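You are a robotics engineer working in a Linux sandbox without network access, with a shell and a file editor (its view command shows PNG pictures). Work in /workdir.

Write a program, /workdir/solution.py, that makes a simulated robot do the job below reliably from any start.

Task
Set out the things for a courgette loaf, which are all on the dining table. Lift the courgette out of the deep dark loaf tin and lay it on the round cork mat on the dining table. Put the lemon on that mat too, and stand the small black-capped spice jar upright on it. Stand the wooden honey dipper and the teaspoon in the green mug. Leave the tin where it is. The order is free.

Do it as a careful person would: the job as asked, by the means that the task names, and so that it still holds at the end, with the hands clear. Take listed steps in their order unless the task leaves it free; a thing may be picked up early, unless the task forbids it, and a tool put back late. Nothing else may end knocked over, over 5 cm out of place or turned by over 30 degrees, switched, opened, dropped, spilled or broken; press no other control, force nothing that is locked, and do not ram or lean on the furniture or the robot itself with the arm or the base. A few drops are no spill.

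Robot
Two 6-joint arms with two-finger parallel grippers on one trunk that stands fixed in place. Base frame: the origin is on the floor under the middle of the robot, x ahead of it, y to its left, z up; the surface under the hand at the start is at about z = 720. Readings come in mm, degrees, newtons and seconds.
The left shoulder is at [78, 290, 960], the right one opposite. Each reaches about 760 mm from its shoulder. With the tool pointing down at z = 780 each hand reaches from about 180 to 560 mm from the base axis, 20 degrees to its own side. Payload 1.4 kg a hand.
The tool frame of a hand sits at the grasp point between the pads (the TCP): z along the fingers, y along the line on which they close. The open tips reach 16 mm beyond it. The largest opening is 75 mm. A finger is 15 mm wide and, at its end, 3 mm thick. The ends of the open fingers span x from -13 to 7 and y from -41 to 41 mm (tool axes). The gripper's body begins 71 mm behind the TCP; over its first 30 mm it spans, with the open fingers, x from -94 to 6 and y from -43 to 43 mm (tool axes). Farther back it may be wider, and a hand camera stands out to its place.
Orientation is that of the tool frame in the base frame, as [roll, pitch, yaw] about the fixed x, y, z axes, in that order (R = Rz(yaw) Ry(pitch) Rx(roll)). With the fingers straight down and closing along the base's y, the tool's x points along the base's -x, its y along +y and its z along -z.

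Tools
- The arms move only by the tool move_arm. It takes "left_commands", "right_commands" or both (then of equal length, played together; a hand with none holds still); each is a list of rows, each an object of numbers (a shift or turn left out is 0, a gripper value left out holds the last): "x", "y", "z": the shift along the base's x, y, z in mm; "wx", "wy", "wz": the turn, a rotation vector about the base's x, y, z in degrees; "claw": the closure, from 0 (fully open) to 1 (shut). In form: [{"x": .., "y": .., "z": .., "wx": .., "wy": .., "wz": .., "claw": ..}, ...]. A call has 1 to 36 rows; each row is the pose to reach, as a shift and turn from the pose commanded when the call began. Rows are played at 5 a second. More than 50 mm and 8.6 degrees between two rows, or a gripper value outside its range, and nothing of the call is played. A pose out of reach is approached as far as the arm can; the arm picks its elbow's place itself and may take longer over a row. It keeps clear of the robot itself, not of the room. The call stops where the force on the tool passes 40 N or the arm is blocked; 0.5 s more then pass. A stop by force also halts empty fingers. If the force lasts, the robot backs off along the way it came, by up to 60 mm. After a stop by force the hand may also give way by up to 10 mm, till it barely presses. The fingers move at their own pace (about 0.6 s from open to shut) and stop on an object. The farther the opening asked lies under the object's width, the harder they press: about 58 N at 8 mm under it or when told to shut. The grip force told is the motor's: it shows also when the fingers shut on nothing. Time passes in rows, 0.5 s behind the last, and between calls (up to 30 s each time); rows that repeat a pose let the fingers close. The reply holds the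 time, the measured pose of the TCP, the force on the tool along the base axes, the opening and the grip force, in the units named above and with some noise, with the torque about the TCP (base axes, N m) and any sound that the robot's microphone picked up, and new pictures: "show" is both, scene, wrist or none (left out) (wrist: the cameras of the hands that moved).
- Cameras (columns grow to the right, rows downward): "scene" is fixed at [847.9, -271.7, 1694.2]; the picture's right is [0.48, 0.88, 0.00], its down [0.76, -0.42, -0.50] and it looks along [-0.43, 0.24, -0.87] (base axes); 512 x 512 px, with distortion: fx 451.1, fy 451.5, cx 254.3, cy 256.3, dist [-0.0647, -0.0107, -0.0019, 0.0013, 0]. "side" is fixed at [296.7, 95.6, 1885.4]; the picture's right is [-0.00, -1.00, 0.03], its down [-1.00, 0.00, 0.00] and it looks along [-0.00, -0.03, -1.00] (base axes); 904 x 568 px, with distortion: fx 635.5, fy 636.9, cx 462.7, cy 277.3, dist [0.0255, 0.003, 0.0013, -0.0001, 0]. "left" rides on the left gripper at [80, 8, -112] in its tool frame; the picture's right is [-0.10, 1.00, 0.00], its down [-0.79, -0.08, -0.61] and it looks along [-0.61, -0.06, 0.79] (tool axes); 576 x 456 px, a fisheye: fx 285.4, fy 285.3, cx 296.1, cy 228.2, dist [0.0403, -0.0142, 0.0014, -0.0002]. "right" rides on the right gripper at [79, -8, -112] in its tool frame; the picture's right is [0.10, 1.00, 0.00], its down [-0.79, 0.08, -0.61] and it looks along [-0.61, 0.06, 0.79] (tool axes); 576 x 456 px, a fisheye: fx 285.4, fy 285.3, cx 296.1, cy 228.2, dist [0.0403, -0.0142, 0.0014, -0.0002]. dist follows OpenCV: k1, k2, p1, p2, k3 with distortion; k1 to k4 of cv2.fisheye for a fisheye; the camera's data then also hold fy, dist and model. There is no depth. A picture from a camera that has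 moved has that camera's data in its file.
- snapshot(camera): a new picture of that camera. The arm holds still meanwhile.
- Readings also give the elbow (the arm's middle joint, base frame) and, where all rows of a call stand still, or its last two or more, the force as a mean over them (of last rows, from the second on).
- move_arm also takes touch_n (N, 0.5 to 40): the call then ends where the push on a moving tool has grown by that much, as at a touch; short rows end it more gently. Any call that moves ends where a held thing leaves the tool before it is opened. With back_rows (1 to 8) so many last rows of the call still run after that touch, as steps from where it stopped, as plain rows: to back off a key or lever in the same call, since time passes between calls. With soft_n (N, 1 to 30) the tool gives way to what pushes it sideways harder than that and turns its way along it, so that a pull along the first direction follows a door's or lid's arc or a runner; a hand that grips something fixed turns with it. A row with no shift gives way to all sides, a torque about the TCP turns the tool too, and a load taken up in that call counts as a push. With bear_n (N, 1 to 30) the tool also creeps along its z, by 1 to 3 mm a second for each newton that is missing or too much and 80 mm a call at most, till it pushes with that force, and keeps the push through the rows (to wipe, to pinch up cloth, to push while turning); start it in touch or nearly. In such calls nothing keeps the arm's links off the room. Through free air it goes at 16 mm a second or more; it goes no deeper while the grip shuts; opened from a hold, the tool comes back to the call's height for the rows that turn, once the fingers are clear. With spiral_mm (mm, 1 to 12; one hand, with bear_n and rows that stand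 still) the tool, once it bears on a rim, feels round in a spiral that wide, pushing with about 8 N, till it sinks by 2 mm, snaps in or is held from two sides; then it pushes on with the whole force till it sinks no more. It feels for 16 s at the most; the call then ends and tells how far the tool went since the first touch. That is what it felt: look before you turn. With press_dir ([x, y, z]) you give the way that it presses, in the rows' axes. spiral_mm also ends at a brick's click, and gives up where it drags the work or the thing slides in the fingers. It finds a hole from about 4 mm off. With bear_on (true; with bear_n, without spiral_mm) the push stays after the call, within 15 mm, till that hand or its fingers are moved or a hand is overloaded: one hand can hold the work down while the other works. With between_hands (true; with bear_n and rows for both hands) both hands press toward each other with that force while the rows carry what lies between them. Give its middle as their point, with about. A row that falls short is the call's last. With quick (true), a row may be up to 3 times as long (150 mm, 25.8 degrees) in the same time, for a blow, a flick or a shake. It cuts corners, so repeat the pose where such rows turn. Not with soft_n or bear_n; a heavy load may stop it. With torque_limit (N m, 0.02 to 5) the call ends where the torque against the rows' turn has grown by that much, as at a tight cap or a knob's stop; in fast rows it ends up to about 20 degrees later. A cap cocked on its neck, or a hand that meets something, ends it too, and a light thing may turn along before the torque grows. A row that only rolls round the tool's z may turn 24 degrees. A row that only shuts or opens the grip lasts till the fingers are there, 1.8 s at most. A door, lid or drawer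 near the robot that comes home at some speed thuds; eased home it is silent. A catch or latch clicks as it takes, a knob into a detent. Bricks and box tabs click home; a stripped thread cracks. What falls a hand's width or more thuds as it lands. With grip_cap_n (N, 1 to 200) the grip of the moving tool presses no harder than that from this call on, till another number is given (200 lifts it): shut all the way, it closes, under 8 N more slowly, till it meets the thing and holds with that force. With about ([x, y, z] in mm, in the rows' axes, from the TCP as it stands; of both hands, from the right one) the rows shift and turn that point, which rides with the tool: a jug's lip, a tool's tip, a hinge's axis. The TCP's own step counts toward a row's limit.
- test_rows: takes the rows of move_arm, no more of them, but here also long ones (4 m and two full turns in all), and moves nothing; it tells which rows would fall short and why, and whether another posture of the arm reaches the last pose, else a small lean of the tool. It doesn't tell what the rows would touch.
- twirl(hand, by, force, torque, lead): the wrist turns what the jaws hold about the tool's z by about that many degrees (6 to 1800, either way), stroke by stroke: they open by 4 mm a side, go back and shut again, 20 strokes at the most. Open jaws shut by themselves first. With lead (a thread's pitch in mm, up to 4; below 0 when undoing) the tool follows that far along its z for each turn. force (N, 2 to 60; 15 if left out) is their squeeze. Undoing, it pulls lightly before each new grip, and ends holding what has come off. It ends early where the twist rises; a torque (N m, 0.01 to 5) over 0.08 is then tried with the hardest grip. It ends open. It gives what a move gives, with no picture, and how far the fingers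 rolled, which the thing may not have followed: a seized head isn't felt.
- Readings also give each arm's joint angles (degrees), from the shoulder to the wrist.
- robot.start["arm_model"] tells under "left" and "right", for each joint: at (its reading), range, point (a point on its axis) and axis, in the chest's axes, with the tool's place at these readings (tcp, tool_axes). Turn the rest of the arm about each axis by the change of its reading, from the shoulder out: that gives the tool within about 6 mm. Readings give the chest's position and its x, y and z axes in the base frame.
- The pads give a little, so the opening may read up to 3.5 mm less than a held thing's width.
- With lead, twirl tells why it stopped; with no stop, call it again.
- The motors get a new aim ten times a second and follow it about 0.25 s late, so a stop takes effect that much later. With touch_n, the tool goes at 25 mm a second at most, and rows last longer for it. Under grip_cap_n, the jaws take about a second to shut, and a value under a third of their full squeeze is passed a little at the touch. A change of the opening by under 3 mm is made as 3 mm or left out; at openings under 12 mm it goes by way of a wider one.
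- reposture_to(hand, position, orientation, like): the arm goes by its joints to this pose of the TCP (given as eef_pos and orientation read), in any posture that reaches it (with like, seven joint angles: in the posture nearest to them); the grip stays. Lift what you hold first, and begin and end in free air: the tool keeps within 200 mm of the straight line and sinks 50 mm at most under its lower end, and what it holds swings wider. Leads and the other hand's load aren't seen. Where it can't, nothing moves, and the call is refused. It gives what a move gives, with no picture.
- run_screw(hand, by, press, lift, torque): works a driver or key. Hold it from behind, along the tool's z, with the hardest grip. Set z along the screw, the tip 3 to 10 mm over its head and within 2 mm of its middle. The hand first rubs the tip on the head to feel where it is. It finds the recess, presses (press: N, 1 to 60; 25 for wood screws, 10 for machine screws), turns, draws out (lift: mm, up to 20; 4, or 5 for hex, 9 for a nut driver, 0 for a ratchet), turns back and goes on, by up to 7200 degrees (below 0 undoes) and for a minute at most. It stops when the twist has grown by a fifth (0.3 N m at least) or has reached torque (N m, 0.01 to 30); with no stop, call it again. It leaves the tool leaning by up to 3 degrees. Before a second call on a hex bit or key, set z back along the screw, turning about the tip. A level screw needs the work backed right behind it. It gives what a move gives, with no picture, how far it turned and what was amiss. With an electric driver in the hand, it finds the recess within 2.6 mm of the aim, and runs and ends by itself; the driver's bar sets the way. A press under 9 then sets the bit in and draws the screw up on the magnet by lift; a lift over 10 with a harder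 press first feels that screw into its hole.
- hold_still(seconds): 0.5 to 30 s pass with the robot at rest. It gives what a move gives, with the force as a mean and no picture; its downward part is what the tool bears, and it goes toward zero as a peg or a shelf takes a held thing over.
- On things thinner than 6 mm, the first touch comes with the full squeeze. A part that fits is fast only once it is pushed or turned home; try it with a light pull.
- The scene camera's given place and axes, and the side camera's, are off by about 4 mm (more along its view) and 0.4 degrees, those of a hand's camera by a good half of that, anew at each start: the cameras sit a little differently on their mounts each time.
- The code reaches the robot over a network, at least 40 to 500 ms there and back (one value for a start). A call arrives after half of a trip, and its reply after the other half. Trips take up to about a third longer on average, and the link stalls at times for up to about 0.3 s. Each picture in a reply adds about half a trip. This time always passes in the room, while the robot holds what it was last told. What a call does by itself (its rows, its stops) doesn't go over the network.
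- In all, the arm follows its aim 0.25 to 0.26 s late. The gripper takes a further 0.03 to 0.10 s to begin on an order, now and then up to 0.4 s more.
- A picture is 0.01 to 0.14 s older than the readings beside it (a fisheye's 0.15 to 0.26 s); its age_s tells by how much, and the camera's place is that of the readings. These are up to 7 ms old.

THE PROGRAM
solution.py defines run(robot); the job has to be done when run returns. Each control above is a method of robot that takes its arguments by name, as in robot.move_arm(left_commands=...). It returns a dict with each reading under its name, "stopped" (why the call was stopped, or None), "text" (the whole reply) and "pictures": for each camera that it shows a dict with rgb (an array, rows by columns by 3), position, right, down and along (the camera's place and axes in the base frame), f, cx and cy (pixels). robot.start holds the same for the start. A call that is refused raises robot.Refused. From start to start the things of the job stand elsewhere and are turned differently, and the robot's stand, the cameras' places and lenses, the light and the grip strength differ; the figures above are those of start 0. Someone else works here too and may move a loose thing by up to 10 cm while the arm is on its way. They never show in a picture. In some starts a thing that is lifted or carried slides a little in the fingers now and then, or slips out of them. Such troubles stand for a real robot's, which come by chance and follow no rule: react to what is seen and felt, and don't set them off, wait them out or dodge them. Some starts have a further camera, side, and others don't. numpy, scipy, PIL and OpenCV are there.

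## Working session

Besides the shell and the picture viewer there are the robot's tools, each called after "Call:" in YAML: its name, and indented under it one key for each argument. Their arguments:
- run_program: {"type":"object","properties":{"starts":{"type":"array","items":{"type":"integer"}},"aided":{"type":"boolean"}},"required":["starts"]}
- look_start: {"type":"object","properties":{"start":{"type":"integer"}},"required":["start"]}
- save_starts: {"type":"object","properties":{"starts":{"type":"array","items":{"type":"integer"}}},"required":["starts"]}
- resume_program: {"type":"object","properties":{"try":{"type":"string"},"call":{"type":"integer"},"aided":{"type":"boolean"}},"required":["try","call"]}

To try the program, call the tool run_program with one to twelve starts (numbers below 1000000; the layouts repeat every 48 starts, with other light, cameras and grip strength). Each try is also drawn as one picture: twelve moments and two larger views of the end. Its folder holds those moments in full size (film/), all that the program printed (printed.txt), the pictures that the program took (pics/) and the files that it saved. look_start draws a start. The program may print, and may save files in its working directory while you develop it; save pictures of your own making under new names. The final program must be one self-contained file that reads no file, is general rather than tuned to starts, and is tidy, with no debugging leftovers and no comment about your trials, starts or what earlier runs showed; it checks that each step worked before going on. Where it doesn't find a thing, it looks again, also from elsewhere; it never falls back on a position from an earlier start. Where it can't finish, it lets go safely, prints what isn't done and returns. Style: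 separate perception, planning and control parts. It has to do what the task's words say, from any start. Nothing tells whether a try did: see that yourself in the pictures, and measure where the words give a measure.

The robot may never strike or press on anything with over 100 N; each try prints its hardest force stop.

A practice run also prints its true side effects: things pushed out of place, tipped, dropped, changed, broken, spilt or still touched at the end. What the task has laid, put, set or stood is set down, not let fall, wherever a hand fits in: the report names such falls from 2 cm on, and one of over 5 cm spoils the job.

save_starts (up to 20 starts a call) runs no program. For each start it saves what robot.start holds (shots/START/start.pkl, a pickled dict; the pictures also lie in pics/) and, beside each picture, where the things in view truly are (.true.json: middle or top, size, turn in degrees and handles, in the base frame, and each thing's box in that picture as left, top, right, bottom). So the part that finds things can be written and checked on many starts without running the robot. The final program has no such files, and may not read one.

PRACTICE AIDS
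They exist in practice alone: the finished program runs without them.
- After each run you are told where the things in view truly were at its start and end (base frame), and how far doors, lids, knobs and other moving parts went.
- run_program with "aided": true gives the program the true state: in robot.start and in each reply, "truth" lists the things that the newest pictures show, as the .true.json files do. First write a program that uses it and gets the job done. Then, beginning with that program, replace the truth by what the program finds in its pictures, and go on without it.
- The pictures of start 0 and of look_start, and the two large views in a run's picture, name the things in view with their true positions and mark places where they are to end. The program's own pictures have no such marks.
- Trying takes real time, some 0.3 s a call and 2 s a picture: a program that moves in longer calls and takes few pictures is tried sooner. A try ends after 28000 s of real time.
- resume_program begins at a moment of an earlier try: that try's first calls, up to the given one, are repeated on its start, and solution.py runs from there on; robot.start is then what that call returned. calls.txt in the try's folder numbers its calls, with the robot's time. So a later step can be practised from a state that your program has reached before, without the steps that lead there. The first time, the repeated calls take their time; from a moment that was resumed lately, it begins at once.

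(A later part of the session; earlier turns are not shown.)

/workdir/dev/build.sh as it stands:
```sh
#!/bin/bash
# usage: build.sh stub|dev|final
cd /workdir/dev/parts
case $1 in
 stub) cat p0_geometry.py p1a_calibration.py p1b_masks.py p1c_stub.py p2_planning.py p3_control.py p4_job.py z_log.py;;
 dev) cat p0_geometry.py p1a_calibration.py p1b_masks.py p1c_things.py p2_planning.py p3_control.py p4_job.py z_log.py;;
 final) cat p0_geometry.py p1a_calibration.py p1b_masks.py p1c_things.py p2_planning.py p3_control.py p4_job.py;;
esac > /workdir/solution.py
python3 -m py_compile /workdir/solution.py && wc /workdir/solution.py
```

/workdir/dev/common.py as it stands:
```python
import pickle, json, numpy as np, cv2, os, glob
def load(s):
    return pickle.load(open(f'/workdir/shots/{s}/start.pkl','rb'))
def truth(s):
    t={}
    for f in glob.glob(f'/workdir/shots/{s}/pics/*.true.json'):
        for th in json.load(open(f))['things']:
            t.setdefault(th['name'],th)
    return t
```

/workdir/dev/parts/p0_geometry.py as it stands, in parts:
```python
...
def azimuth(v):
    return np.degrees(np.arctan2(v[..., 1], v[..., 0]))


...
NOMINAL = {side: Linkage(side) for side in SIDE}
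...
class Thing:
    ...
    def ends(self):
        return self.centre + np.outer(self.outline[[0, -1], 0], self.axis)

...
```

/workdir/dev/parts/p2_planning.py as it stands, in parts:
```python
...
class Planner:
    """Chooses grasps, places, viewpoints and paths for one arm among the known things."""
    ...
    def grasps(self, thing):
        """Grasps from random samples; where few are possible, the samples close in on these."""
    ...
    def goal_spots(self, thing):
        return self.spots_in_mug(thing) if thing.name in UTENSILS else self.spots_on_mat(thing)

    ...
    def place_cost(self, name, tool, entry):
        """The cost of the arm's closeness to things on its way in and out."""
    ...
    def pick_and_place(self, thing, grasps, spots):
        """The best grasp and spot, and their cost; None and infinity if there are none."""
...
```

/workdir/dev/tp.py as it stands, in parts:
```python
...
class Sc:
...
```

```bash
cd /workdir/dev; cat parts/z_log.py; cat tp.py
```

```text
import pickle, time, functools, traceback
np.set_printoptions(precision=1, suppress=True, linewidth=200)
_plain_run, _plain_view, _LOG = run, Job.view, []
_TRUTH, _CALLS, _START, _LINES, _JOB, _NEW = [None, 0], [], [None], [], [None], {}
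_NAMES = {'courgette': 'courgette', 'round place mat': 'mat', 'lemon': 'lemon', 'jar of cinnamon': 'jar', 'honey dipper': 'dipper',
          'stoneware mug': 'mug', 'teaspoon': 'spoon', 'loaf tin': 'tin', 'orange': 'orange'}


def _log(*words, loud=False):
    line = f'c{_TRUTH[1]} v{len(_LOG) - 1} ' + ' '.join(str(round(w, 1) if isinstance(w, float) else w) for w in words)
    _LINES.append(line)
    if loud:
        print(line[:160])


def _logged_view(self, name):
    _JOB[0] = self
    view, checked = _plain_view(self, name)
    camera = view.camera
    _LOG.append(dict(name=name, rgb=camera.rgb, p=camera.pose.p, R=camera.pose.R, focal=camera.focal, middle=camera.middle, dist=camera.dist,
                     fisheye=camera.fisheye, hidden=np.packbits(view.hidden), truth=_TRUTH[0], look=self.scene.looks, call=_TRUTH[1],
                     mat=self.calibration.part('mat').copy(), table=self.calibration.part('table').copy(), registered=_NEW.pop('registered', None),
                     things={n: dict(vars(t)) for n, t in self.scene.things.items()}, doubted=set(self.scene.doubted), unseen=set(self.scene.unseen),
                     arms={s: dict(q=a.joints, base=self.calibration.part((s, 'base')).copy(), opening=a.opening,
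                                   load=a.load and dict(vars(a.load))) for s, a in self.arms.items()}))
    _NEW.update({_NAMES[t['name']]: (len(_LOG), t) for t in _TRUTH[0] or []})
    return view, checked


Job.view = _logged_view


def _after(cls, name, report):
    plain = getattr(cls, name)

    @functools.wraps(plain)
    def hooked(self, *a, **k):
        result = plain(self, *a, **k)
        report(self, result, *a, **k)
        return result
    setattr(cls, name, hooked)


def _true(name):
    """The newest truth in the calibration's frame."""
    if name in _NEW and _NEW[name][0] >= len(_LOG) - 1:
        t = _NEW[name][1]
        mat = [t for t in _START[0]['truth'] if 'mat' in t['name']][0]['centre'][:2]
        return t, np.array(t['centre']) + np.append(_JOB[0].calibration.part('mat') - mat, 0)
    return None, None


def _load_report(job, _, arm):
    t, centre = _true(arm.load.name)
    th = arm.load.moved(arm.tool)
    _log('  load', arm.load.name, arm.load.centre, arm.load.axis * 100, 'width', arm.opening, 'z', th.lowest(), th.highest(),
         *(('| off', (centre - th.centre) @ arm.tool.R, 'yaw', t['yaw'], float(azimuth(th.axis)), 'tilt', t['tilt'],
            float(np.degrees(np.arcsin(th.axis[2]))), t['foot_top_z']) if t else ()))


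def _things_report(job, _, *names):
    words = []
    for name, th in job.scene.things.items():
        t, centre = _true(name)
        if t and name != 'mat':
            off = centre - th.centre - (19.5 * heading(t['yaw']) if name == 'mug' else 0)
            yaw = 0 if name in ('jar', 'orange') else float(t['yaw'] - azimuth(th.across if name == 'mug' else th.axis) + 180) % 360 - 180
            if name in ('tin', 'lemon'):
                yaw = (yaw + 90) % 180 - 90
            if name in ('lemon',):
                off = off + 3.5 * heading(t['yaw'])
            if job.scene.in_mug(th):
                words += [name + '(mug)', off, round(yaw)] if length(off) > 10 else []
            elif length(off) > 4 or abs(yaw) > 5:
                words += [name, off, round(yaw)]
    _log('  look', *names, *(('doubted', sorted(job.scene.doubted)) if job.scene.doubted else ()), *(('unseen', sorted(job.scene.unseen)) if job.scene.unseen else ()), *words)


_after(Calibration, 'register', lambda c, ok, *a: _NEW.update(registered=ok) or ok or _log('  no registration'))
_after(Arm, 'settle', lambda arm, _, goal, *a: _log('  miss', goal.p - arm.tool.p))
_after(Arm, 'land', lambda arm, ok, goal: _log('  landed', ok, arm.tool.p - goal.p, arm.reply[arm.side + '_contact_force']))
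_after(Arm, 'grip', lambda arm, *a, **k: _log('  gripped', arm.opening, arm.reply[arm.side + '_finger_force']))
_after(Job, 'visit', lambda job, _, arm, target, *a, **k: _log('  visit', arm.side, target))
_after(Job, 'survey', _things_report)
_after(Job, 'stand_in_mug', lambda job, _, arm, spot: _log('  stood', arm.load.moved(arm.tool).centre - spot.frame.p, arm.reply[arm.side + '_contact_force']))
_after(Planner, 'pick_and_place', lambda p, r, thing, g, s: _log(thing.name, p.linkage.side, 'grasps', len(g), 'spots', len(s), 'cost', float(r[2]),
       *(() if r[0] is None else ('hold', r[0].hold.p, 'axis', r[0].hold.R[0] * 100, 'open', float(r[0].opening)))))
_after(Planner, 'place', lambda p, r, load, q, s: _log('  place', len(s), *(('none',) if r is None else (r.frame.p, r.frame.R[:, 0] * 100))))
_after(Job, 'check_load', _load_report)
def _seat_report(b, new, load, tool):
    t, centre = _true(load.name)
    _log('  in hand', 'unchanged' if new is load else '', 'head moved', new.ends()[1] - load.ends()[1], *(('err', (centre - load.moved(tool).centre) @ tool.R, '->', (centre - new.moved(tool).centre) @ tool.R) if t else ()))
_after(Backdrop, 'in_hand', _seat_report)
_after(Backdrop, 'in_mug', lambda b, th, name, mug: _log('  in mug', name, th and th.axis * 100, *((_true(name)[1] - th.centre,) if th and _true(name)[0] else ())))
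_after(Job, 'look', _things_report)
Setback.__init__ = lambda self, why: (Exception.__init__(self, why), _log('SETBACK', why, loud=True))[0]


class _Spy:
    def __init__(self, robot):
        self._robot = robot

    def __getattr__(self, key):
        value = getattr(self._robot, key)
        if key not in ('snapshot', 'move_arm', 'hold_still'):
            return value

        def call(**arguments):
            reply = value(**arguments)
            _TRUTH[1] += 1
            _CALLS.append((key, arguments, {k: ({c: {a: b for a, b in p.items() if a != 'rgb'} for c, p in v.items()} if k == 'pictures' and v else v) for k, v in reply.items()}))
            if key == 'snapshot':
                _TRUTH[0] = reply.get('truth')
            for line in reply.get('text', '').splitlines():
                if key != 'snapshot' and not line.startswith(('left', 'right', 'time_s', 'chest', 'truth')):
                    _log('  says', line[:300])
            return reply
        return call


def run(robot):
    began = time.process_time()
    _START[0] = robot.start
    try:
        _plain_run(_Spy(robot))
    except Exception:
        _log(traceback.format_exc())
        print(traceback.format_exc()[-400:])
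    finally:
        print('calls', _TRUTH[1], 'views', len(_LOG), 'cpu', round(time.process_time() - began))
        open('log.txt', 'w').write('\n'.join(_LINES) + '\n')
        pickle.dump((robot.start, _CALLS), open('calls.pkl', 'wb'))
        pickle.dump(_LOG, open('views.pkl', 'wb'))
import sys,time
from common import *
src=open('parts/p0_geometry.py').read()+open('parts/p2_planning.py').read()
exec(src)
np.set_printoptions(precision=0,suppress=True,linewidth=200)
NAMES={'courgette':'courgette','lemon':'lemon','honey dipper':'dipper','teaspoon':'spoon'}
class Sc:
    looks=0
    def __init__(s,t):
        s.things={}
        for k,n in NAMES.items(): s.things[n]=lying(n,t[k]['centre'],t[k]['yaw'],724 if n=='courgette' else 720)
        c=np.array(t['loaf tin']['centre']); s.things['tin']=lying('tin',c,-90.)
        s.tc=c[:2]+[359,-110]
        s.things['orange']=standing('orange',c[:2]+[330,-60])
        s.things['mat']=standing('mat',t['round place mat']['centre']); s.things['jar']=standing('jar',t['jar of cinnamon']['centre'])
        m=t['stoneware mug']; s.things['mug']=standing('mug',np.array(m['centre'])-19.5*heading(m['yaw']),m['yaw'])
    def in_tin(s,t): return (np.abs((t.centre-s.things['tin'].centre)@s.things['tin'].frame().R)[:2]<[115,55]).all()
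    def support(s,t): return 724 if s.in_tin(t) else 726 if length((t.centre-s.things['mat'].centre)[:2])<180 else 720
    def edge_room(s,xy): return 567-length(xy-s.tc)
if __name__=='__main__':
  for s in eval(sys.argv[1]):
    sc=Sc(truth(s)); line='%2d'%s; t0=time.time()
    for n,side in (('courgette','right'),('lemon','right'),('jar','right'),('spoon','left'),('dipper','left')):
      for h in (side,'left' if side=='right' else 'right'):
        P=Planner(NOMINAL[h],np.zeros(6),sc); th=sc.things[n]; G=P.grasps(th)
        g,sp,c=P.pick_and_place(th,G,P.goal_spots(th))
        if g is None: line+=' | %s%s NONE g%d %.1f'%(n[:3],h[0],len(G),G.cost.min(initial=99)); continue
        a=g.hold.R[0]; skew=np.degrees(np.arcsin(g.tool.R[:,1]@th.axis))
        line+=' | %s %4.1f(%4.1f)'%(n[:3],c,g.cost)
        if abs(skew)>10: line+=' SK%.0f'%skew
        if n in UTENSILS: line+=' a%4.0f s%3.0f'%(np.degrees(np.arctan2(a[0],a[2])),g.hold.p[0])
        sc.things[n]=Thing.at(n,sp.frame)
        if n in UTENSILS:
            m=sc.things['mug'].centre; d=-unit(sp.frame.R[:,0]*[1,1,0]); ax=-unit(Z+.5*d); tip=m*[1,1,0]+728*Z-12*d
            sc.things[n]=Thing(n,tip-70*ax,ax,np.cross(Z,d))
        break
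    print(line,'%.0fs'%(time.time()-t0),flush=True)
```

```bash
cd /workdir/dev; nproc; free -g; ./build.sh dev; cat > t66.py <<'E'
from tp import *
sc=Sc(truth(3)); P=Planner(NOMINAL['left'],np.zeros(6),sc); th=sc.things['spoon']; G=P.grasps(th)
g,sp,c=P.pick_and_place(th,G,P.goal_spots(th))
print(c, P.place_cost('spoon', sp.frame*g.hold, sp.entry))
E
python3 t66.py; (python3 tp.py "range(0,24)" > o1.txt &  python3 tp.py "range(24,48)" > o2.txt; wait); cat o1.txt o2.txt
```

```text
2
               total        used        free      shared  buff/cache   available
Mem:               3           0           3           0           0           3
Swap:              0           0           0
  2332  13264 115929 /workdir/solution.py
1.4382848378102626 0.1255673454831677
 0 | cou  3.3( 2.8) | lem 17.9(17.4) SK31 | jar  0.2( 0.0) | spol NONE g0 99.0 | spor NONE g0 99.0 | dip  0.7( 0.1) a  90 s-33 7s
 1 | cou  3.5( 3.0) | lem  1.6( 1.1) | jar  0.5( 0.1) | spo  6.2( 4.9) a  58 s-32 | dip  6.8( 2.1) SK24 a 101 s-28 4s
 2 | cou  3.2( 2.8) | lem  4.7( 4.3) SK17 | jar  0.4( 0.0) | spo  1.4( 0.9) SK-11 a  77 s-26 | dip  3.8( 0.3) a  89 s-30 5s
 3 | cou  3.5( 3.0) | lem  0.7( 0.4) | jar  0.5( 0.3) | spo  1.4( 0.3) a  94 s-24 | dip 13.0( 5.3) a 117 s-40 3s
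 4 | cou  3.5( 3.0) | lem  0.8( 0.4) | jar  0.7( 0.2) | spo  0.7( 0.3) a  72 s-30 | dip  4.9( 0.7) a 111 s-33 4s
 5 | cou  3.9( 3.3) | lem  0.9( 0.4) | jar  0.6( 0.1) | spo  1.1( 0.3) a  88 s-28 | dip  4.1( 0.7) a  98 s-30 4s
 6 | cou  3.7( 3.1) | lem  1.1( 0.8) | jar  0.4( 0.0) | spo  8.1( 7.1) a  93 s-27 | dip  4.2( 0.4) a  92 s-40 4s
 7 | cou  3.5( 3.0) | lem  0.8( 0.4) | jar  0.5( 0.1) | spo  1.0( 0.4) a  71 s-27 | dip  6.6( 2.1) a 110 s-26 4s
 8 | cou  6.7( 6.1) | lem  0.7( 0.3) | jar  0.5( 0.3) | spo  0.9( 0.4) a  66 s-25 | dip  6.3( 2.3) a -67 s-59 4s
 9 | cou  5.1( 4.5) | lem  1.3( 0.9) | jar  0.5( 0.3) | spo  2.5( 1.9) a  58 s-39 | dip  6.3( 2.4) a -73 s-36 3s
10 | cou  3.2( 2.8) | lem  0.8( 0.4) | jar  0.2( 0.0) | spo 10.0( 4.5) a -83 s-32 | dip  5.5( 1.5) a 104 s-39 4s
11 | cou  5.1( 4.6) | lem  0.8( 0.4) | jar  0.7( 0.4) | spo  0.8( 0.1) a  81 s-24 | dip  6.2( 2.1) a -67 s-48 3s
12 | cou  5.1( 4.6) | lem  0.8( 0.4) | jar  1.1( 0.6) | spo  5.9( 5.4) SK-25 a  67 s-33 | dip  4.8( 0.8) a 107 s-41 3s
13 | cou  3.5( 3.0) | lem  0.7( 0.4) | jar  0.5( 0.1) | spo  9.9( 9.0) SK-47 a  90 s-24 | dip  4.0( 0.2) a  95 s-34 3s
14 | cou  5.1( 4.6) | lem  0.7( 0.3) | jar  0.4( 0.1) | spo  0.9( 0.6) a  66 s-31 | dip  4.4( 0.2) a 100 s-30 3s
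15 | cou  3.6( 3.0) | lem  2.4( 2.1) | jar  0.4( 0.0) | spo  3.2( 2.7) a  70 s-33 | dip  4.3( 0.1) a  88 s-32 4s
16 | cou  5.1( 4.6) | lem  0.8( 0.4) | jar  0.6( 0.5) | spo  0.7( 0.3) a  72 s-30 | dip  6.1( 1.9) a -72 s-51 4s
17 | cou  3.6( 3.0) | lem  0.9( 0.6) | jar  0.2( 0.0) | spo  5.5( 5.2) a  67 s-29 | dip  6.1( 0.5) a 109 s-24 4s
18 | cou  3.6( 3.0) | lem  9.2( 8.7) SK-20 | jar  0.3( 0.1) | spo  6.4( 5.2) a  96 s-23 | dip  4.8( 0.7) a  65 s-44 4s
19 | cou  3.6( 3.0) | lem  0.8( 0.4) | jar  0.5( 0.1) | spo  1.0( 0.3) a  69 s-25 | dip  3.7( 0.2) a  87 s-38 3s
20 | cou  5.1( 4.5) | lem  1.8( 1.4) | jar  0.8( 0.5) | spo  0.9( 0.6) a  60 s-33 | dip  4.6( 0.6) a 104 s-43 4s
21 | cou  3.6( 3.0) | lem  8.1( 7.8) SK13 | jar  0.5( 0.3) | spo  3.8( 3.4) SK-16 a  62 s-22 | dip  5.9( 1.2) SK19 a  97 s-23 4s
22 | cou  5.1( 4.6) | lem  0.8( 0.4) | jar  1.2( 0.7) | spo  0.8( 0.4) a  62 s-28 | dip  6.3( 2.5) a -74 s-57 3s
23 | cou  3.6( 3.0) | lem  0.7( 0.4) | jar  1.0( 0.6) | spo  1.7( 1.0) a  86 s-27 | dip  4.1( 0.1) a  85 s-27 4s
24 | cou  3.6( 3.0) | lem  0.9( 0.6) | jar  1.2( 0.5) | spo  1.6( 0.7) a  88 s-24 | dip  7.3( 3.1) a -61 s-48 5s
25 | cou  3.6( 3.0) | lem  0.7( 0.3) | jar  0.3( 0.0) | spo  3.1( 2.3) SK-19 a  65 s-21 | dip  5.0( 0.7) a 110 s-42 4s
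26 | cou  3.7( 3.1) | lem  9.3( 8.8) SK14 | jar  0.4( 0.0) | spo 11.3(11.0) a  54 s-43 | dip 10.4( 6.3) SK18 a -66 s-30 5s
27 | cou  3.6( 3.0) | lem  0.7( 0.4) | jar  0.2( 0.0) | spo  0.9( 0.3) a  66 s-25 | dip  6.5( 2.5) a -69 s-49 3s
28 | cou  3.6( 3.0) | lem  1.9( 1.5) | jar  0.5( 0.1) | spol NONE g500 7.3 | spor NONE g350 2.0 | dip  2.9( 2.3) a -60 s-44 6s
29 | cou  5.1( 4.5) | lem  0.7( 0.4) | jar  0.4( 0.1) | spo  5.0( 3.4) SK21 a  99 s-19 | dip  6.6( 2.1) a -81 s-56 5s
30 | cou  6.7( 6.2) | lem  0.9( 0.4) | jar  3.3( 2.7) | spo  1.1( 0.7) a  65 s-36 | dipl NONE g154 0.9 | dipr NONE g0 99.0 4s
31 | cou  6.7( 6.1) | lem  0.7( 0.4) | jar  0.8( 0.4) | spo  0.7( 0.3) a  67 s-31 | dip  5.1( 1.2) a  65 s-44 4s
32 | cou  3.2( 2.8) | lem  0.7( 0.4) | jar  0.4( 0.0) | spo  3.9( 3.3) SK17 a  85 s-27 | dip  4.1( 0.5) a  71 s-31 4s
33 | cou  5.1( 4.6) | lem  0.7( 0.4) | jar  0.9( 0.4) | spo  0.8( 0.3) a  72 s-30 | dip  4.7( 0.5) a 100 s-30 3s
34 | cou  5.1( 4.5) | lem  0.7( 0.4) | jar  0.9( 0.4) | spo  1.1( 0.1) a  85 s-23 | dip  4.1( 0.1) a  88 s-32 3s
35 | cou  3.2( 2.8) | lem  0.7( 0.4) | jar  0.2( 0.1) | spo  2.5( 0.9) a 107 s-18 | dip  6.0( 2.3) a -73 s-58 4s
36 | cou  5.1( 4.6) | lem  0.7( 0.4) | jar  0.8( 0.5) | spo  2.2( 0.6) a 100 s-26 | dip  7.0( 2.6) a 109 s-41 3s
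37 | cou  3.5( 3.0) | lem  0.8( 0.4) | jar  0.5( 0.1) | spo  1.4( 0.5) a  71 s-27 | dip  4.0( 0.4) a  75 s-38 3s
38 | cou  3.2( 2.8) | lem  1.2( 0.8) | jar  0.3( 0.0) | spo  9.1( 3.1) a -76 s-33 | dip  3.6( 0.4) a  76 s-43 3s
39 | cou  3.6( 3.0) | lem  0.7( 0.3) | jar  0.2( 0.0) | spo  7.4( 6.8) a  56 s-37 | dip  5.9( 2.3) a -67 s-59 4s
40 | cou  3.2( 2.8) | lem  1.0( 0.5) | jar  0.4( 0.0) | spo  0.7( 0.3) a  65 s-26 | dip  4.0( 0.1) a  88 s-32 4s
41 | cou  3.9( 3.3) | lem  0.9( 0.4) | jar  0.4( 0.1) | spo  8.7( 6.4) SK-30 a  93 s-31 | dip  4.4( 0.1) a 105 s-21 4s
42 | cou  3.2( 2.8) | lem  0.9( 0.5) | jar  0.4( 0.1) | spo  0.9( 0.3) a  72 s-30 | dip  5.8( 2.0) a 100 s-25 4s
43 | cou  5.1( 4.5) | lem  2.1( 1.7) | jar  0.6( 0.2) | spo  0.6( 0.2) a  71 s-27 | dip  5.8( 1.9) a 104 s-39 5s
44 | cou  3.5( 3.0) | lem  0.8( 0.4) | jar  1.6( 1.1) | spo  0.8( 0.1) a  81 s-24 | dip  4.5( 0.6) a  65 s-44 4s
45 | cou  3.6( 3.0) | lem  0.8( 0.4) | jar  0.6( 0.1) | spo  0.8( 0.3) a  65 s-26 | dip  3.9( 0.4) a  72 s-34 3s
46 | cou  5.1( 4.5) | lem  0.7( 0.4) | jar  0.5( 0.1) | spo  0.8( 0.3) a  67 s-31 | dip  4.0( 0.3) a  67 s-35 4s
47 | cou  3.6( 3.0) | lem  0.8( 0.5) | jar  0.5( 0.1) | spo  4.5( 2.4) a -70 s-34 | dip  6.2( 2.1) a -72 s-38 4s
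```

View /workdir/start0/pics/000_scene.png

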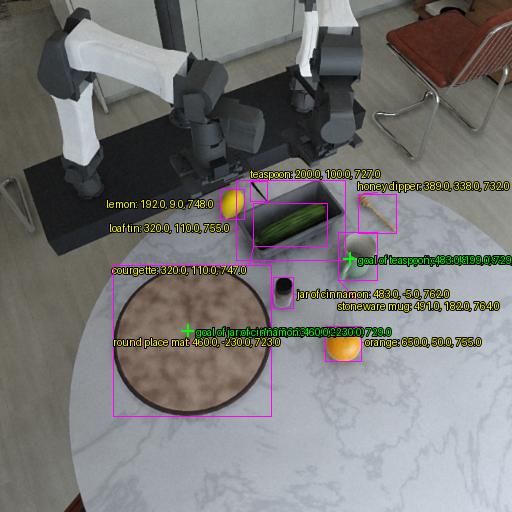

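View /workdir/start0/pics/000_side.png

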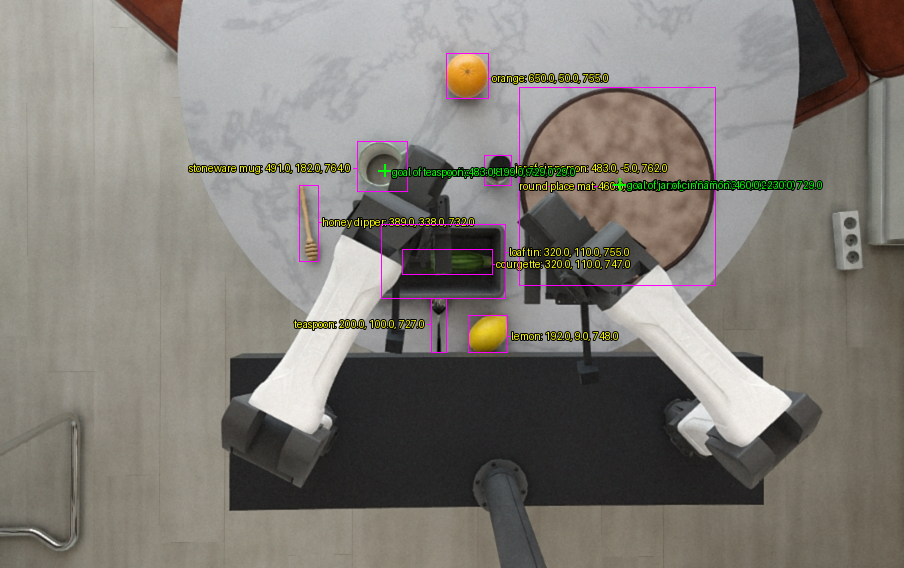

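```bash
cd /workdir/dev; cat > t67.py <<'E'
from tp import *
sc=Sc(truth(0))
for n,t in sc.things.items(): print(n,t.centre,azimuth(t.axis),azimuth(t.across))
rows=[]
for s in range(48):
    t=Sc(truth(s)).things
    rows.append((t['spoon'].ends()[:,0].min(), s, t['spoon'].centre, azimuth(t['spoon'].axis), t['dipper'].centre, azimuth(t['dipper'].axis)))
for r in sorted(rows,key=lambda r:r[0])[:12]: print(r)
E
python3 t67.py
```

```text
courgette [320. 110. 748.] -90.0 0.0
lemon [192.   9. 749.] 132.0 -138.00000000000003
dipper [389. 338. 729.] -171.0 -81.0
spoon [200. 100. 727.] 0.0 90.0
tin [320. 110. 755.] -90.0 0.0
orange [650.  50. 755.] 0.0 0.0
mat [ 460. -230.  723.] 0.0 0.0
jar [483.  -5. 762.] 0.0 0.0
mug [482. 200. 764.] 0.0 -64.0
(np.float64(130.0), 0, array([200., 100., 727.]), np.float64(0.0), array([389., 338., 729.]), np.float64(-171.0))
(np.float64(160.5584549074345), 28, array([224.,  85., 727.]), np.float64(-25.000000000000004), array([542., 340., 729.]), np.float64(-28.0))
(np.float64(164.64337032364188), 6, array([178., 180., 727.]), np.float64(-101.0), array([400., 341., 729.]), np.float64(170.0))
(np.float64(189.41672167815105), 29, array([219., 120., 727.]), np.float64(65.0), array([553., 341., 729.]), np.float64(80.0))
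(np.float64(190.36881039375368), 10, array([212.,  58., 727.]), np.float64(-72.0), array([369., 287., 729.]), np.float64(56.0))
(np.float64(192.44618164275684), 32, array([207.,  49., 727.]), np.float64(78.0), array([514., 247., 729.]), np.float64(-106.0))
(np.float64(200.77833154939015), 25, array([202.,  50., 727.]), np.float64(-91.0), array([558., 318., 729.]), np.float64(167.0))
(np.float64(205.2578829327954), 21, array([215., 131., 727.]), np.float64(-82.0), array([540., 349., 729.]), np.float64(-151.0))
(np.float64(208.3140197247646), 35, array([239.,  10., 727.]), np.float64(64.0), array([547., 285., 729.]), np.float64(-11.0))
(np.float64(210.25788293279544), 46, array([220., 121., 727.]), np.float64(98.0), array([364., 366., 729.]), np.float64(-116.00000000000001))
(np.float64(211.914243531829), 47, array([237.,  79., 727.]), np.float64(-111.0), array([437., 365., 729.]), np.float64(42.0))
(np.float64(213.89909800766392), 26, array([220., 203., 727.]), np.float64(-85.0), array([287., 361., 729.]), np.float64(-16.0))
```

Call:
run_program:
  starts: [7,23,24,25,26,27,29,31]
  aided: true

```text
start 7: the program ran to its end; ended at 347 s after 158 calls; force stops 0; side effects: none; picture: runs/015_start7/film.png
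truly, at the start (base frame, mm): courgette middle [420.0, 60.0, 747.0], turned -90.0 degrees; round place mat middle [560.0, -280.0, 723.0], turned -90.0 degrees; lemon middle [277.0, -209.0, 748.0], turned 96.0 degrees; jar of cinnamon middle [641.0, -55.0, 762.0], turned -123.0 degrees; honey dipper middle [582.0, 273.0, 732.0], turned 167.0 degrees; stoneware mug middle [716.0, 174.0, 764.0], turned 8.0 degrees; teaspoon middle [274.0, 20.0, 727.0], turned 67.0 degrees; loaf tin middle [420.0, 60.0, 755.0], turned -90.0 degrees
truly, at the end (base frame, mm): courgette middle [565.0, -351.0, 749.0], turned -165.0 degrees; round place mat middle [560.0, -280.0, 723.0], turned -90.0 degrees; lemon middle [500.0, -222.0, 754.0], turned 118.0 degrees; jar of cinnamon middle [614.0, -207.0, 768.0], turned -156.0 degrees; honey dipper middle [712.0, 163.0, 788.0], turned 105.0 degrees; stoneware mug middle [716.0, 174.0, 764.0], turned 8.0 degrees; teaspoon middle [700.0, 151.0, 786.0], turned 119.0 degrees
calls 158 views 57 cpu 48

start 23: the program ran to its end; ended at 297 s after 166 calls; force stops 0; side effects: none; picture: runs/015_start23/film.png
truly, at the start (base frame, mm): courgette middle [370.0, 110.0, 747.0], turned -90.0 degrees; round place mat middle [510.0, -230.0, 723.0], turned -90.0 degrees; lemon middle [249.0, -120.0, 748.0], turned -46.0 degrees; jar of cinnamon middle [495.0, 82.0, 762.0], turned -53.0 degrees; honey dipper middle [506.0, 312.0, 732.0], turned -121.0 degrees; stoneware mug middle [693.0, 187.0, 764.0], turned 17.0 degrees; teaspoon middle [232.0, 158.0, 727.0], turned -92.0 degrees; loaf tin middle [370.0, 110.0, 755.0], turned -90.0 degrees
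truly, at the end (base frame, mm): courgette middle [509.0, -301.0, 749.0], turned -179.0 degrees; round place mat middle [510.0, -230.0, 723.0], turned -90.0 degrees; lemon middle [436.0, -179.0, 754.0], turned -88.0 degrees; jar of cinnamon middle [561.0, -157.0, 768.0], turned -99.0 degrees; honey dipper middle [678.0, 171.0, 788.0], turned 161.0 degrees; stoneware mug middle [693.0, 187.0, 764.0], turned 17.0 degrees; teaspoon middle [683.0, 171.0, 781.0], turned 109.0 degrees
c99 v35 SETBACK it isn't where it was
calls 166 views 61 cpu 56

start 24: the program ran to its end; ended at 339 s after 175 calls; force stops 0; side effects: none; picture: runs/015_start24/film.png
truly, at the start (base frame, mm): courgette middle [370.0, 110.0, 747.0], turned -90.0 degrees; round place mat middle [510.0, -230.0, 723.0], turned -90.0 degrees; lemon middle [211.0, -87.0, 748.0], turned 142.0 degrees; jar of cinnamon middle [559.0, 148.0, 762.0], turned 62.0 degrees; honey dipper middle [539.0, 316.0, 732.0], turned 23.0 degrees; stoneware mug middle [684.0, 156.0, 764.0], turned 4.0 degrees; teaspoon middle [271.0, 82.0, 727.0], turned 87.0 degrees; loaf tin middle [370.0, 110.0, 755.0], turned -90.0 degrees
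truly, at the end (base frame, mm): courgette middle [508.0, -301.0, 749.0], turned 180.0 degrees; round place mat middle [510.0, -230.0, 723.0], turned -90.0 degrees; lemon middle [450.0, -155.0, 754.0], turned 92.0 degrees; jar of cinnamon middle [561.0, -156.0, 768.0], turned 17.0 degrees; honey dipper middle [644.0, 141.0, 795.0], turned 41.0 degrees; stoneware mug middle [684.0, 156.0, 764.0], turned 4.0 degrees; teaspoon middle [687.0, 169.0, 792.0], turned -145.0 degrees
c78 v27 SETBACK a move was stopped: stopped in row 8 (right hand): the held thing left the tool; the commanded pose is now the measured one
c78 v27 SETBACK it slipped from the fingers
calls 175 views 62 cpu 55

start 25: the program ran to its end; ended at 687 s after 309 calls; force stops 0; side effects: cinnamon jar tipped; picture: runs/015_start25/film.png
truly, at the start (base frame, mm): courgette middle [370.0, 110.0, 747.0], turned -90.0 degrees; round place mat middle [510.0, -230.0, 723.0], turned -90.0 degrees; lemon middle [255.0, -133.0, 748.0], turned -117.0 degrees; jar of cinnamon middle [529.0, 36.0, 762.0], turned -123.0 degrees; honey dipper middle [558.0, 318.0, 732.0], turned 167.0 degrees; stoneware mug middle [639.0, 191.0, 764.0], turned 137.0 degrees; teaspoon middle [202.0, 50.0, 727.0], turned -91.0 degrees; loaf tin middle [370.0, 110.0, 755.0], turned -90.0 degrees
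truly, at the end (base frame, mm): courgette middle [515.0, -302.0, 749.0], turned -165.0 degrees; round place mat middle [510.0, -230.0, 723.0], turned -90.0 degrees; lemon middle [438.0, -177.0, 754.0], turned -104.0 degrees; jar of cinnamon middle [625.0, 4.0, 742.0], turned -103.0 degrees; honey dipper middle [667.0, 166.0, 786.0], turned -178.0 degrees; stoneware mug middle [639.0, 191.0, 764.0], turned 137.0 degrees; teaspoon middle [675.0, 185.0, 789.0], turned -172.0 degrees
c70 v25 SETBACK it isn't where it was
Not done: jar, spoon
calls 309 views 146 cpu 124

start 26: the program ran to its end; ended at 292 s after 147 calls; force stops 0; side effects: none; picture: runs/015_start26/film.png
truly, at the start (base frame, mm): courgette middle [320.0, 160.0, 747.0], turned -90.0 degrees; round place mat middle [460.0, -180.0, 723.0], turned -90.0 degrees; lemon middle [201.0, 33.0, 748.0], turned -98.0 degrees; jar of cinnamon middle [507.0, 78.0, 762.0], turned -11.0 degrees; honey dipper middle [287.0, 361.0, 732.0], turned -16.0 degrees; stoneware mug middle [465.0, 289.0, 764.0], turned -96.0 degrees; teaspoon middle [220.0, 203.0, 727.0], turned -85.0 degrees; loaf tin middle [320.0, 160.0, 755.0], turned -90.0 degrees; orange middle [650.0, 100.0, 755.0], turned -90.0 degrees
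truly, at the end (base frame, mm): courgette middle [454.0, -252.0, 749.0], turned 180.0 degrees; round place mat middle [460.0, -180.0, 723.0], turned -90.0 degrees; lemon middle [382.0, -130.0, 754.0], turned -69.0 degrees; jar of cinnamon middle [509.0, -107.0, 768.0], turned -7.0 degrees; honey dipper middle [467.0, 286.0, 789.0], turned 100.0 degrees; stoneware mug middle [465.0, 289.0, 764.0], turned -96.0 degrees; teaspoon middle [220.0, 203.0, 727.0], turned -85.0 degrees
c51 v18 SETBACK a move was stopped: stopped in row 16 (right hand): the held thing left the tool; the commanded pose is now the measured one
c51 v18 SETBACK it slipped from the fingers
c138 v51 SETBACK there is no room for the hand
Not done: spoon
calls 147 views 56 cpu 74

start 27: the program ran to its end; ended at 264 s after 158 calls; force stops 0; side effects: none; picture: runs/015_start27/film.png
truly, at the start (base frame, mm): courgette middle [370.0, 110.0, 747.0], turned -90.0 degrees; round place mat middle [510.0, -230.0, 723.0], turned -90.0 degrees; lemon middle [280.0, -120.0, 748.0], turned 63.0 degrees; jar of cinnamon middle [540.0, -12.0, 762.0], turned 94.0 degrees; honey dipper middle [566.0, 347.0, 732.0], turned 29.0 degrees; stoneware mug middle [638.0, 193.0, 764.0], turned -169.0 degrees; teaspoon middle [241.0, 61.0, 727.0], turned 99.0 degrees; loaf tin middle [370.0, 110.0, 755.0], turned -90.0 degrees
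truly, at the end (base frame, mm): courgette middle [507.0, -302.0, 749.0], turned -179.0 degrees; round place mat middle [510.0, -230.0, 723.0], turned -90.0 degrees; lemon middle [434.0, -184.0, 754.0], turned 48.0 degrees; jar of cinnamon middle [563.0, -155.0, 768.0], turned 88.0 degrees; honey dipper middle [641.0, 191.0, 787.0], turned 69.0 degrees; stoneware mug middle [638.0, 193.0, 764.0], turned -169.0 degrees; teaspoon middle [672.0, 200.0, 786.0], turned -160.0 degrees
calls 158 views 57 cpu 51

start 29: the program ran to its end; ended at 363 s after 171 calls; force stops 0; side effects: none; picture: runs/015_start29/film.png
truly, at the start (base frame, mm): courgette middle [370.0, 160.0, 747.0], turned -90.0 degrees; round place mat middle [510.0, -180.0, 723.0], turned -90.0 degrees; lemon middle [282.0, -102.0, 748.0], turned -83.0 degrees; jar of cinnamon middle [548.0, 53.0, 762.0], turned -128.0 degrees; honey dipper middle [553.0, 341.0, 732.0], turned 80.0 degrees; stoneware mug middle [579.0, 172.0, 764.0], turned -62.0 degrees; teaspoon middle [219.0, 120.0, 727.0], turned 65.0 degrees; loaf tin middle [370.0, 160.0, 755.0], turned -90.0 degrees
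truly, at the end (base frame, mm): courgette middle [511.0, -252.0, 749.0], turned -165.0 degrees; round place mat middle [510.0, -180.0, 723.0], turned -90.0 degrees; lemon middle [437.0, -125.0, 754.0], turned -89.0 degrees; jar of cinnamon middle [562.0, -106.0, 768.0], turned -115.0 degrees; honey dipper middle [556.0, 213.0, 789.0], turned -108.0 degrees; stoneware mug middle [579.0, 172.0, 764.0], turned -62.0 degrees; teaspoon middle [582.0, 179.0, 785.0], turned 121.0 degrees
c75 v25 SETBACK it isn't where it was
calls 171 views 60 cpu 56

start 31: the program ran to its end; ended at 280 s after 155 calls; force stops 0; side effects: none; picture: runs/015_start31/film.png
truly, at the start (base frame, mm): courgette middle [420.0, 160.0, 747.0], turned -90.0 degrees; round place mat middle [560.0, -180.0, 723.0], turned -90.0 degrees; lemon middle [282.0, 32.0, 748.0], turned 44.0 degrees; jar of cinnamon middle [594.0, 90.0, 762.0], turned 11.0 degrees; honey dipper middle [566.0, 377.0, 732.0], turned -37.0 degrees; stoneware mug middle [648.0, 249.0, 764.0], turned 33.0 degrees; teaspoon middle [292.0, 233.0, 727.0], turned -89.0 degrees; loaf tin middle [420.0, 160.0, 755.0], turned -90.0 degrees
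truly, at the end (base frame, mm): courgette middle [562.0, -224.0, 749.0], turned -135.0 degrees; round place mat middle [560.0, -180.0, 723.0], turned -90.0 degrees; lemon middle [485.0, -134.0, 754.0], turned 18.0 degrees; jar of cinnamon middle [612.0, -83.0, 768.0], turned -31.0 degrees; honey dipper middle [647.0, 233.0, 785.0], turned -159.0 degrees; stoneware mug middle [648.0, 249.0, 764.0], turned 33.0 degrees; teaspoon middle [619.0, 258.0, 788.0], turned -41.0 degrees
calls 155 views 57 cpu 50
```

```bash
cd /workdir; cut -c1-260 runs/015_start25/log.txt | sed -n 1,140p
```

```text
c4 v0   visit left [540. 260. 720.]
c6 v1   visit left [400.  60. 720.]
c8 v2   visit left [270. 200. 720.]
c11 v3   visit right [ 500. -160.  720.]
c13 v4   visit right [470.  60. 720.]
c15 v5   visit right [270. -20. 720.]
c16 v6   look mug [1.5 0.2 0. ] 127 dipper [1.3 2.  3.5] -1
c16 v6 courgette right grasps 414 spots 760 cost 3.5 hold [-6.4 -0.1  2.6] axis [ 95.5  -0.  -29.6] open 61.8
c18 v7   look right dipper [1.2 2.1 3.5] -1
c20 v7   miss [-1.3 -1.   1.5]
c21 v8   look right dipper [1.2 2.1 3.5] -1
c23 v8   miss [-0.2 -2.1 -0. ]
c24 v8   no registration
c24 v9   look right dipper [1.2 2.1 3.5] -1
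c25 v9   gripped 41.5 13.7
c27 v9   miss [-1.2 -1.3 -2.3]
c29 v11   look right scene
c29 v11   load courgette [ 5.7 -0.  -1.1] [ 95.5  -0.  -29.6] width 41.5 z 823.1 870.1 | off [-1.4  0.5  1.6] yaw -90.0 -89.9 tilt 0 0.4 [822.0, 870.0]
c29 v11   place 760 [ 509.9 -300.2  749.5] [-96.6 -25.9   0. ]
c32 v13   look right scene
c32 v13   load courgette [ 5.7 -0.  -1.1] [ 95.5  -0.  -29.6] width 41.5 z 771.2 818.2 | off [-1.   1.8 -0.9] yaw -165.0 -164.7 tilt 1 0.2 [771.0, 820.0]
c39 v13   landed None [ 5.4  1.2 -0.7] [-2.8, 0.0, -1.6]
c43 v15   look right scene
c43 v15 lemon right grasps 500 spots 1042 cost 0.7 hold [-7.  -0.1 -1.6] axis [-99.9  -0.   -5.3] open 75.0
c45 v16   look right
c46 v16   miss [-0.2  0.7  0.4]
c47 v17   look right
c49 v17   miss [-1.6 -1.6  0. ]
c50 v18   look right
c51 v18   gripped 55.7 7.2
c52 v18   miss [-2.7 -1.2 -0.3]
c54 v20   look right scene
c54 v20   load lemon [-4.2  0.  -1.6] [-99.9  -0.   -5.3] width 55.7 z 765.5 823.1 | off [-6.8  2.3 -0.1] yaw -116.0 61.9 tilt 0 0.7 [765.0, 822.0]
c54 v20   place 1034 [ 437.8 -180.4  754.8] [25.9 96.6  0. ]
c57 v22   look right scene
c57 v22   load lemon [-4.2  0.  -1.6] [-99.9  -0.   -5.3] width 55.7 z 770.1 827.7 | off [-7.9  2.   0.5] yaw -103.0 75.1 tilt 0 0.6 [769.0, 827.0]
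c64 v22   landed None [-0.1 -1.9  1.2] [-3.4, -1.0, -1.3]
c68 v24   look right scene
c68 v24 jar right grasps 500 spots 888 cost 0.3 hold [-7.7  0.  -4.6] axis [-53.4  -0.  -84.6] open 75.0
c70 v25   look right orange [-5.   0.9  3. ] 0 jar [-10.  -17.9   0. ] 0
c70 v25 SETBACK it isn't where it was
c73 v25   visit left [637.   32.4 742. ]
c75 v27   look left scene
c76 v27 jar right grasps 474 spots 888 cost inf
c76 v27 jar left grasps 500 spots 888 cost inf
c76 v27 jar right grasps 474 spots 1656 cost inf
c76 v27 jar left grasps 500 spots 3072 cost inf
c76 v27 spoon left grasps 500 spots 6912 cost 3.0 hold [-26.    2.8  12.8] axis [99.2 -0.  12.7] open 31.3
c78 v27   no registration
c78 v28   look left
c80 v28   miss [ 1.9 -0.2  1.2]
c81 v28   no registration
c81 v29   look left
c82 v29   miss [ 0.7 -1.2  0.4]
c83 v29   no registration
c83 v30   look left
c85 v30   gripped 2.4 8.9
c86 v30   gripped 1.9 29.7
c87 v30   miss [ 2.1 -1.7  3.7]
c89 v32   look left scene
c89 v32   load spoon [23.6  0.  10.4] [99.2 -0.  12.7] width 1.9 z 762.3 783.8 | off [ 3.2 -2.  -2.2] yaw -95.0 -106.1 tilt 79 0.1 [751.0, 791.0]
c89 v32   place 6912 [657.7 177.7 795.9] [-15.    8.7 -98.5]
c92 v34   look left scene
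c92 v34   load spoon [23.6  0.  10.4] [99.2 -0.  12.7] width 1.9 z 831.2 969.9 | off [ 3.3 -3.3  1.3] yaw -174.0 151.6 tilt 101 -80.0 [825.0, 968.0]
c92 v34   in hand  head moved [ -1.  -10.2   3.3] err [ 3.3 -3.3  1.3] -> [ 3.6 -0.4  0.4]
c94 v34   miss [-0.6 -0.1  1.9]
c97 v36   look left scene
c97 v36   load spoon [23.3 -2.9 11.3] [ 98.2 -10.5  16. ] width 1.9 z 783.1 921.7 | off [ 3.4 -0.3  0.1] yaw -174.0 -174.0 tilt 101 -79.7 [778.0, 921.0]
c99 v36   stood [2.5 4.1 2.8] [-5.9, 0.1, 2.5]
c102 v36   visit left [669.5 182.1 784.8]
c104 v38   look left scene spoon [-98.3  12.2  62.3] 0
c104 v38 spoon left grasps 0 spots 6912 cost inf
c105 v38 spoon right grasps 0 spots 6912 cost inf
c105 v38 spoon left grasps 0 spots 1529 cost inf
c105 v38 spoon right grasps 0 spots 526 cost inf
c105 v38 dipper left grasps 390 spots 6912 cost 2.4 hold [-23.4   1.4  11.1] axis [ 95.4   0.  -29.8] open 34.2
c107 v39   look left spoon [-98.3  12.2  62.3] 0
c109 v39   miss [0.2 0.5 2.2]
c110 v40   look left spoon [-98.3  12.1  62.3] 0
c111 v40   miss [-0.8 -1.1 -0.8]
c112 v41   look left spoon [-98.3  12.1  62.3] 0
c114 v41   gripped 7.4 10.4
c116 v41   miss [-0.5  0.5 -3.1]
c118 v43   look left scene doubted ['spoon'] spoon [-98.3  12.1  62.3] 0
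c118 v43   load dipper [30.8  0.   1.5] [ 95.4   0.  -29.8] width 7.4 z 766.5 789.8 | off [ 0.3  1.2 -3.3] yaw 164.0 164.5 tilt 0 2.6 [766.0, 791.0]
c118 v43   place 6912 [666.3 179.6 801.9] [-37.5   0.  -92.7]
c121 v45   look left scene doubted ['spoon'] spoon [-98.3  12.1  62.3] 0
c121 v45   load dipper [30.8  0.   1.5] [ 95.4   0.  -29.8] width 7.4 z 829.9 960.3 | off [ 0.3  2.  -2.7] yaw 180.0 179.0 tilt 70 -67.0 [825.0, 966.0]
c121 v45   in hand  head moved [0. 0. 0.] err [ 0.3  2.  -2.7] -> [ 0.3  2.  -2.7]
c123 v45   miss [ 0.2 -0.1  2.4]
c126 v47   look left scene doubted ['spoon'] spoon [-98.3  12.1  62.3] 0
c126 v47   load dipper [30.8  0.   1.5] [ 95.4   0.  -29.8] width 7.4 z 786.5 917.2 | off [ 0.   1.7 -3.3] yaw -180.0 179.4 tilt 71 -67.3 [781.0, 923.0]
c128 v47   stood [2.6 1.6 7.5] [-1.2, 0.6, 2.4]
c131 v47   visit left [669.6 179.6 784.8]
c133 v49   in mug dipper [-50.8  20.  -83.7] [ -6.4 -17.7  -0.6]
c133 v49   look left scene doubted ['spoon'] courgette [-3.2 -2.5 -0.5] 1 lemon [-4.  -0.7 -0.8] 3 spoon [-96.3  23.   62.3] 15 dipper(mug) [ -6.4 -17.7  -0.6] 24
c134 v49   visit left [771.3 163.4 726.7]
c136 v51   look left scene doubted ['spoon'] courgette [-3.2 -2.5 -0.5] 1 lemon [-4.3 -0.9 -0.8] 2 spoon [-96.3  23.1  62.3] 15 dipper(mug) [ -6.6 -17.5  -0.6] 24
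c137 v51   visit left [771.3 163.4 726.7]
c139 v53   look left scene doubted ['spoon'] mug [-0.8 -0.8  0. ] 103 courgette [-3.2 -2.6 -0.5] 1 lemon [-4.5 -0.9 -0.8] 2 spoon [-96.3  23.1  62.3] 15 dipper(mug) [ -6.6 -17.7  -0.6] 24
c141 v54   look scene doubted ['spoon'] courgette [-3.4 -2.6 -0.5] 1 lemon [-4.7 -1.1 -0.8] 3 spoon [-96.3  23.1  62.3] 15 dipper(mug) [ -7.2 -17.7  -0.6] 24
c143 v54   visit left [771.3 163.4 726.7]
c145 v56   look left scene doubted ['spoon'] courgette [-3.4 -2.6 -0.5] 1 lemon [-4.8 -1.2 -0.8] 4 spoon [-96.3  23.1  62.3] 15 dipper(mug) [ -7.1 -17.3  -0.6] 24
c146 v56   visit left [540. 260. 720.]
c148 v58   look left scene doubted ['spoon'] courgette [-3.4 -2.6 -0.5] 1 lemon [-4.9 -1.3 -0.8] 4 spoon [-96.3  23.3  62.3] 15 dipper(mug) [ -6.8 -16.6  -0.6] 24
c149 v58   visit left [400.  60. 720.]
c151 v60   look left scene doubted ['spoon'] courgette [-3.5 -2.6 -0.5] 1 lemon [-5.  -1.4 -0.8] 4 spoon [-96.3  23.2  62.3] 15 dipper(mug) [ -6.7 -16.8  -0.6] 24
c152 v60   visit left [270. 200. 720.]
c154 v62   look left scene doubted ['spoon'] courgette [-3.6 -2.6 -0.5] 1 lemon [-4.5 -1.  -0.8] 3 spoon [-96.3  23.3  62.3] 15 dipper(mug) [ -6.7 -16.8  -0.6] 24
c156 v62   visit right [ 500. -160.  720.]
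c158 v64   look right scene doubted ['spoon'] courgette [-3.5 -2.7 -0.5] 1 lemon [-2.4 -0.3 -0.8] 5 spoon [-96.1  23.2  62.3] 15 dipper(mug) [ -6.7 -17.   -0.6] 24
c160 v64   visit left [470.  60. 720.]
c162 v66   look left scene doubted ['spoon'] courgette [-3.5 -2.6 -0.5] 1 spoon [-96.1  23.3  62.3] 15 dipper(mug) [ -6.8 -17.   -0.6] 24
c165 v66   visit right [270. -20. 720.]
c167 v68   look right scene doubted ['spoon'] courgette [-3.6 -2.6 -0.5] 1 spoon [-96.1  23.3  62.3] 15 dipper(mug) [ -6.8 -17.2  -0.6] 24
c170 v68   visit left [380. 330. 720.]
c172 v70   look left scene doubted ['spoon'] courgette [-3.7 -2.6 -0.5] 1 spoon [-96.   23.2  62.3] 15 dipper(mug) [ -6.8 -17.4  -0.6] 24
c173 v70   visit left [650. 120. 720.]
c175 v72   look left scene doubted ['spoon'] courgette [-3.7 -2.7 -0.5] 1 spoon [-96.   23.1  62.3] 15 dipper(mug) [ -6.9 -17.2  -0.6] 24
c178 v72   visit right [ 350. -260.  720.]
c180 v74   look right scene doubted ['spoon'] courgette [-3.9 -2.7 -0.5] 1 spoon [-96.2  23.2  62.3] 15 dipper(mug) [ -7.1 -17.2  -0.6] 24
c181 v74   visit right [ 650. -200.  720.]
c183 v76   look right scene doubted ['spoon'] courgette [-3.5 -2.3 -0.5] 0 spoon [-96.2  23.1  62.3] 15 dipper(mug) [ -7.2 -17.2  -0.6] 24
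c184 v76   visit right [ 560. -420.  720.]
c186 v78   look right scene doubted ['spoon'] spoon [-96.3  23.   62.3] 15 dipper(mug) [ -7.3 -17.4  -0.6] 24
c188 v78   visit left [230. 100. 720.]
c190 v80   look left scene doubted ['spoon'] spoon [-96.3  23.   62.3] 15 dipper(mug) [ -7.3 -17.4  -0.6] 24
c192 v81   look scene doubted ['spoon'] spoon [-96.3  23.   62.3] 15 dipper(mug) [ -7.3 -17.6  -0.6] 24
c193 v81   visit left [771.3 163.4 726.7]
c195 v83   look left scene doubted ['spoon'] spoon [-96.3  23.1  62.3] 15 dipper(mug) [ -7.1 -17.1  -0.6] 24
c196 v83   visit left [771.3 163.4 726.7]
c198 v85   look left scene doubted ['spoon'] mug [-0.7 -1.3  0. ] 101 spoon [-96.3  23.1  62.3] 15 dipper(mug) [ -6.5 -18.1  -0.6] 24
c200 v86   look scene doubted ['spoon'] lemon [-4.1 -1.1 -0.8] 4 spoon [-96.3  23.1  62.3] 15 dipper(mug) [ -7.4 -18.4  -0.6] 24
c202 v86   visit left [771.3 163.4 726.7]
c204 v88   look left scene doubted ['spoon'] lemon [-4.2 -1.1 -0.8] 4 spoon [-96.3  23.1  62.3] 15 dipper(mug) [ -7.6 -17.6  -0.6] 24
c205 v88   visit left [540. 260. 720.]
c207 v90   look left scene doubted ['spoon'] lemon [-4.3 -1.1 -0.8] 4 spoon [-96.3  23.2  62.3] 15 dipper(mug) [ -7.1 -16.9  -0.6] 24
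c208 v90   visit left [400.  60. 720.]
c210 v92   look left scene doubted ['spoon'] lemon [-4.4 -1.4 -0.8] 5 spoon [-96.3  23.2  62.3] 15 dipper(mug) [ -6.9 -17.4  -0.6] 24
c211 v92   visit left [270. 200. 720.]
```

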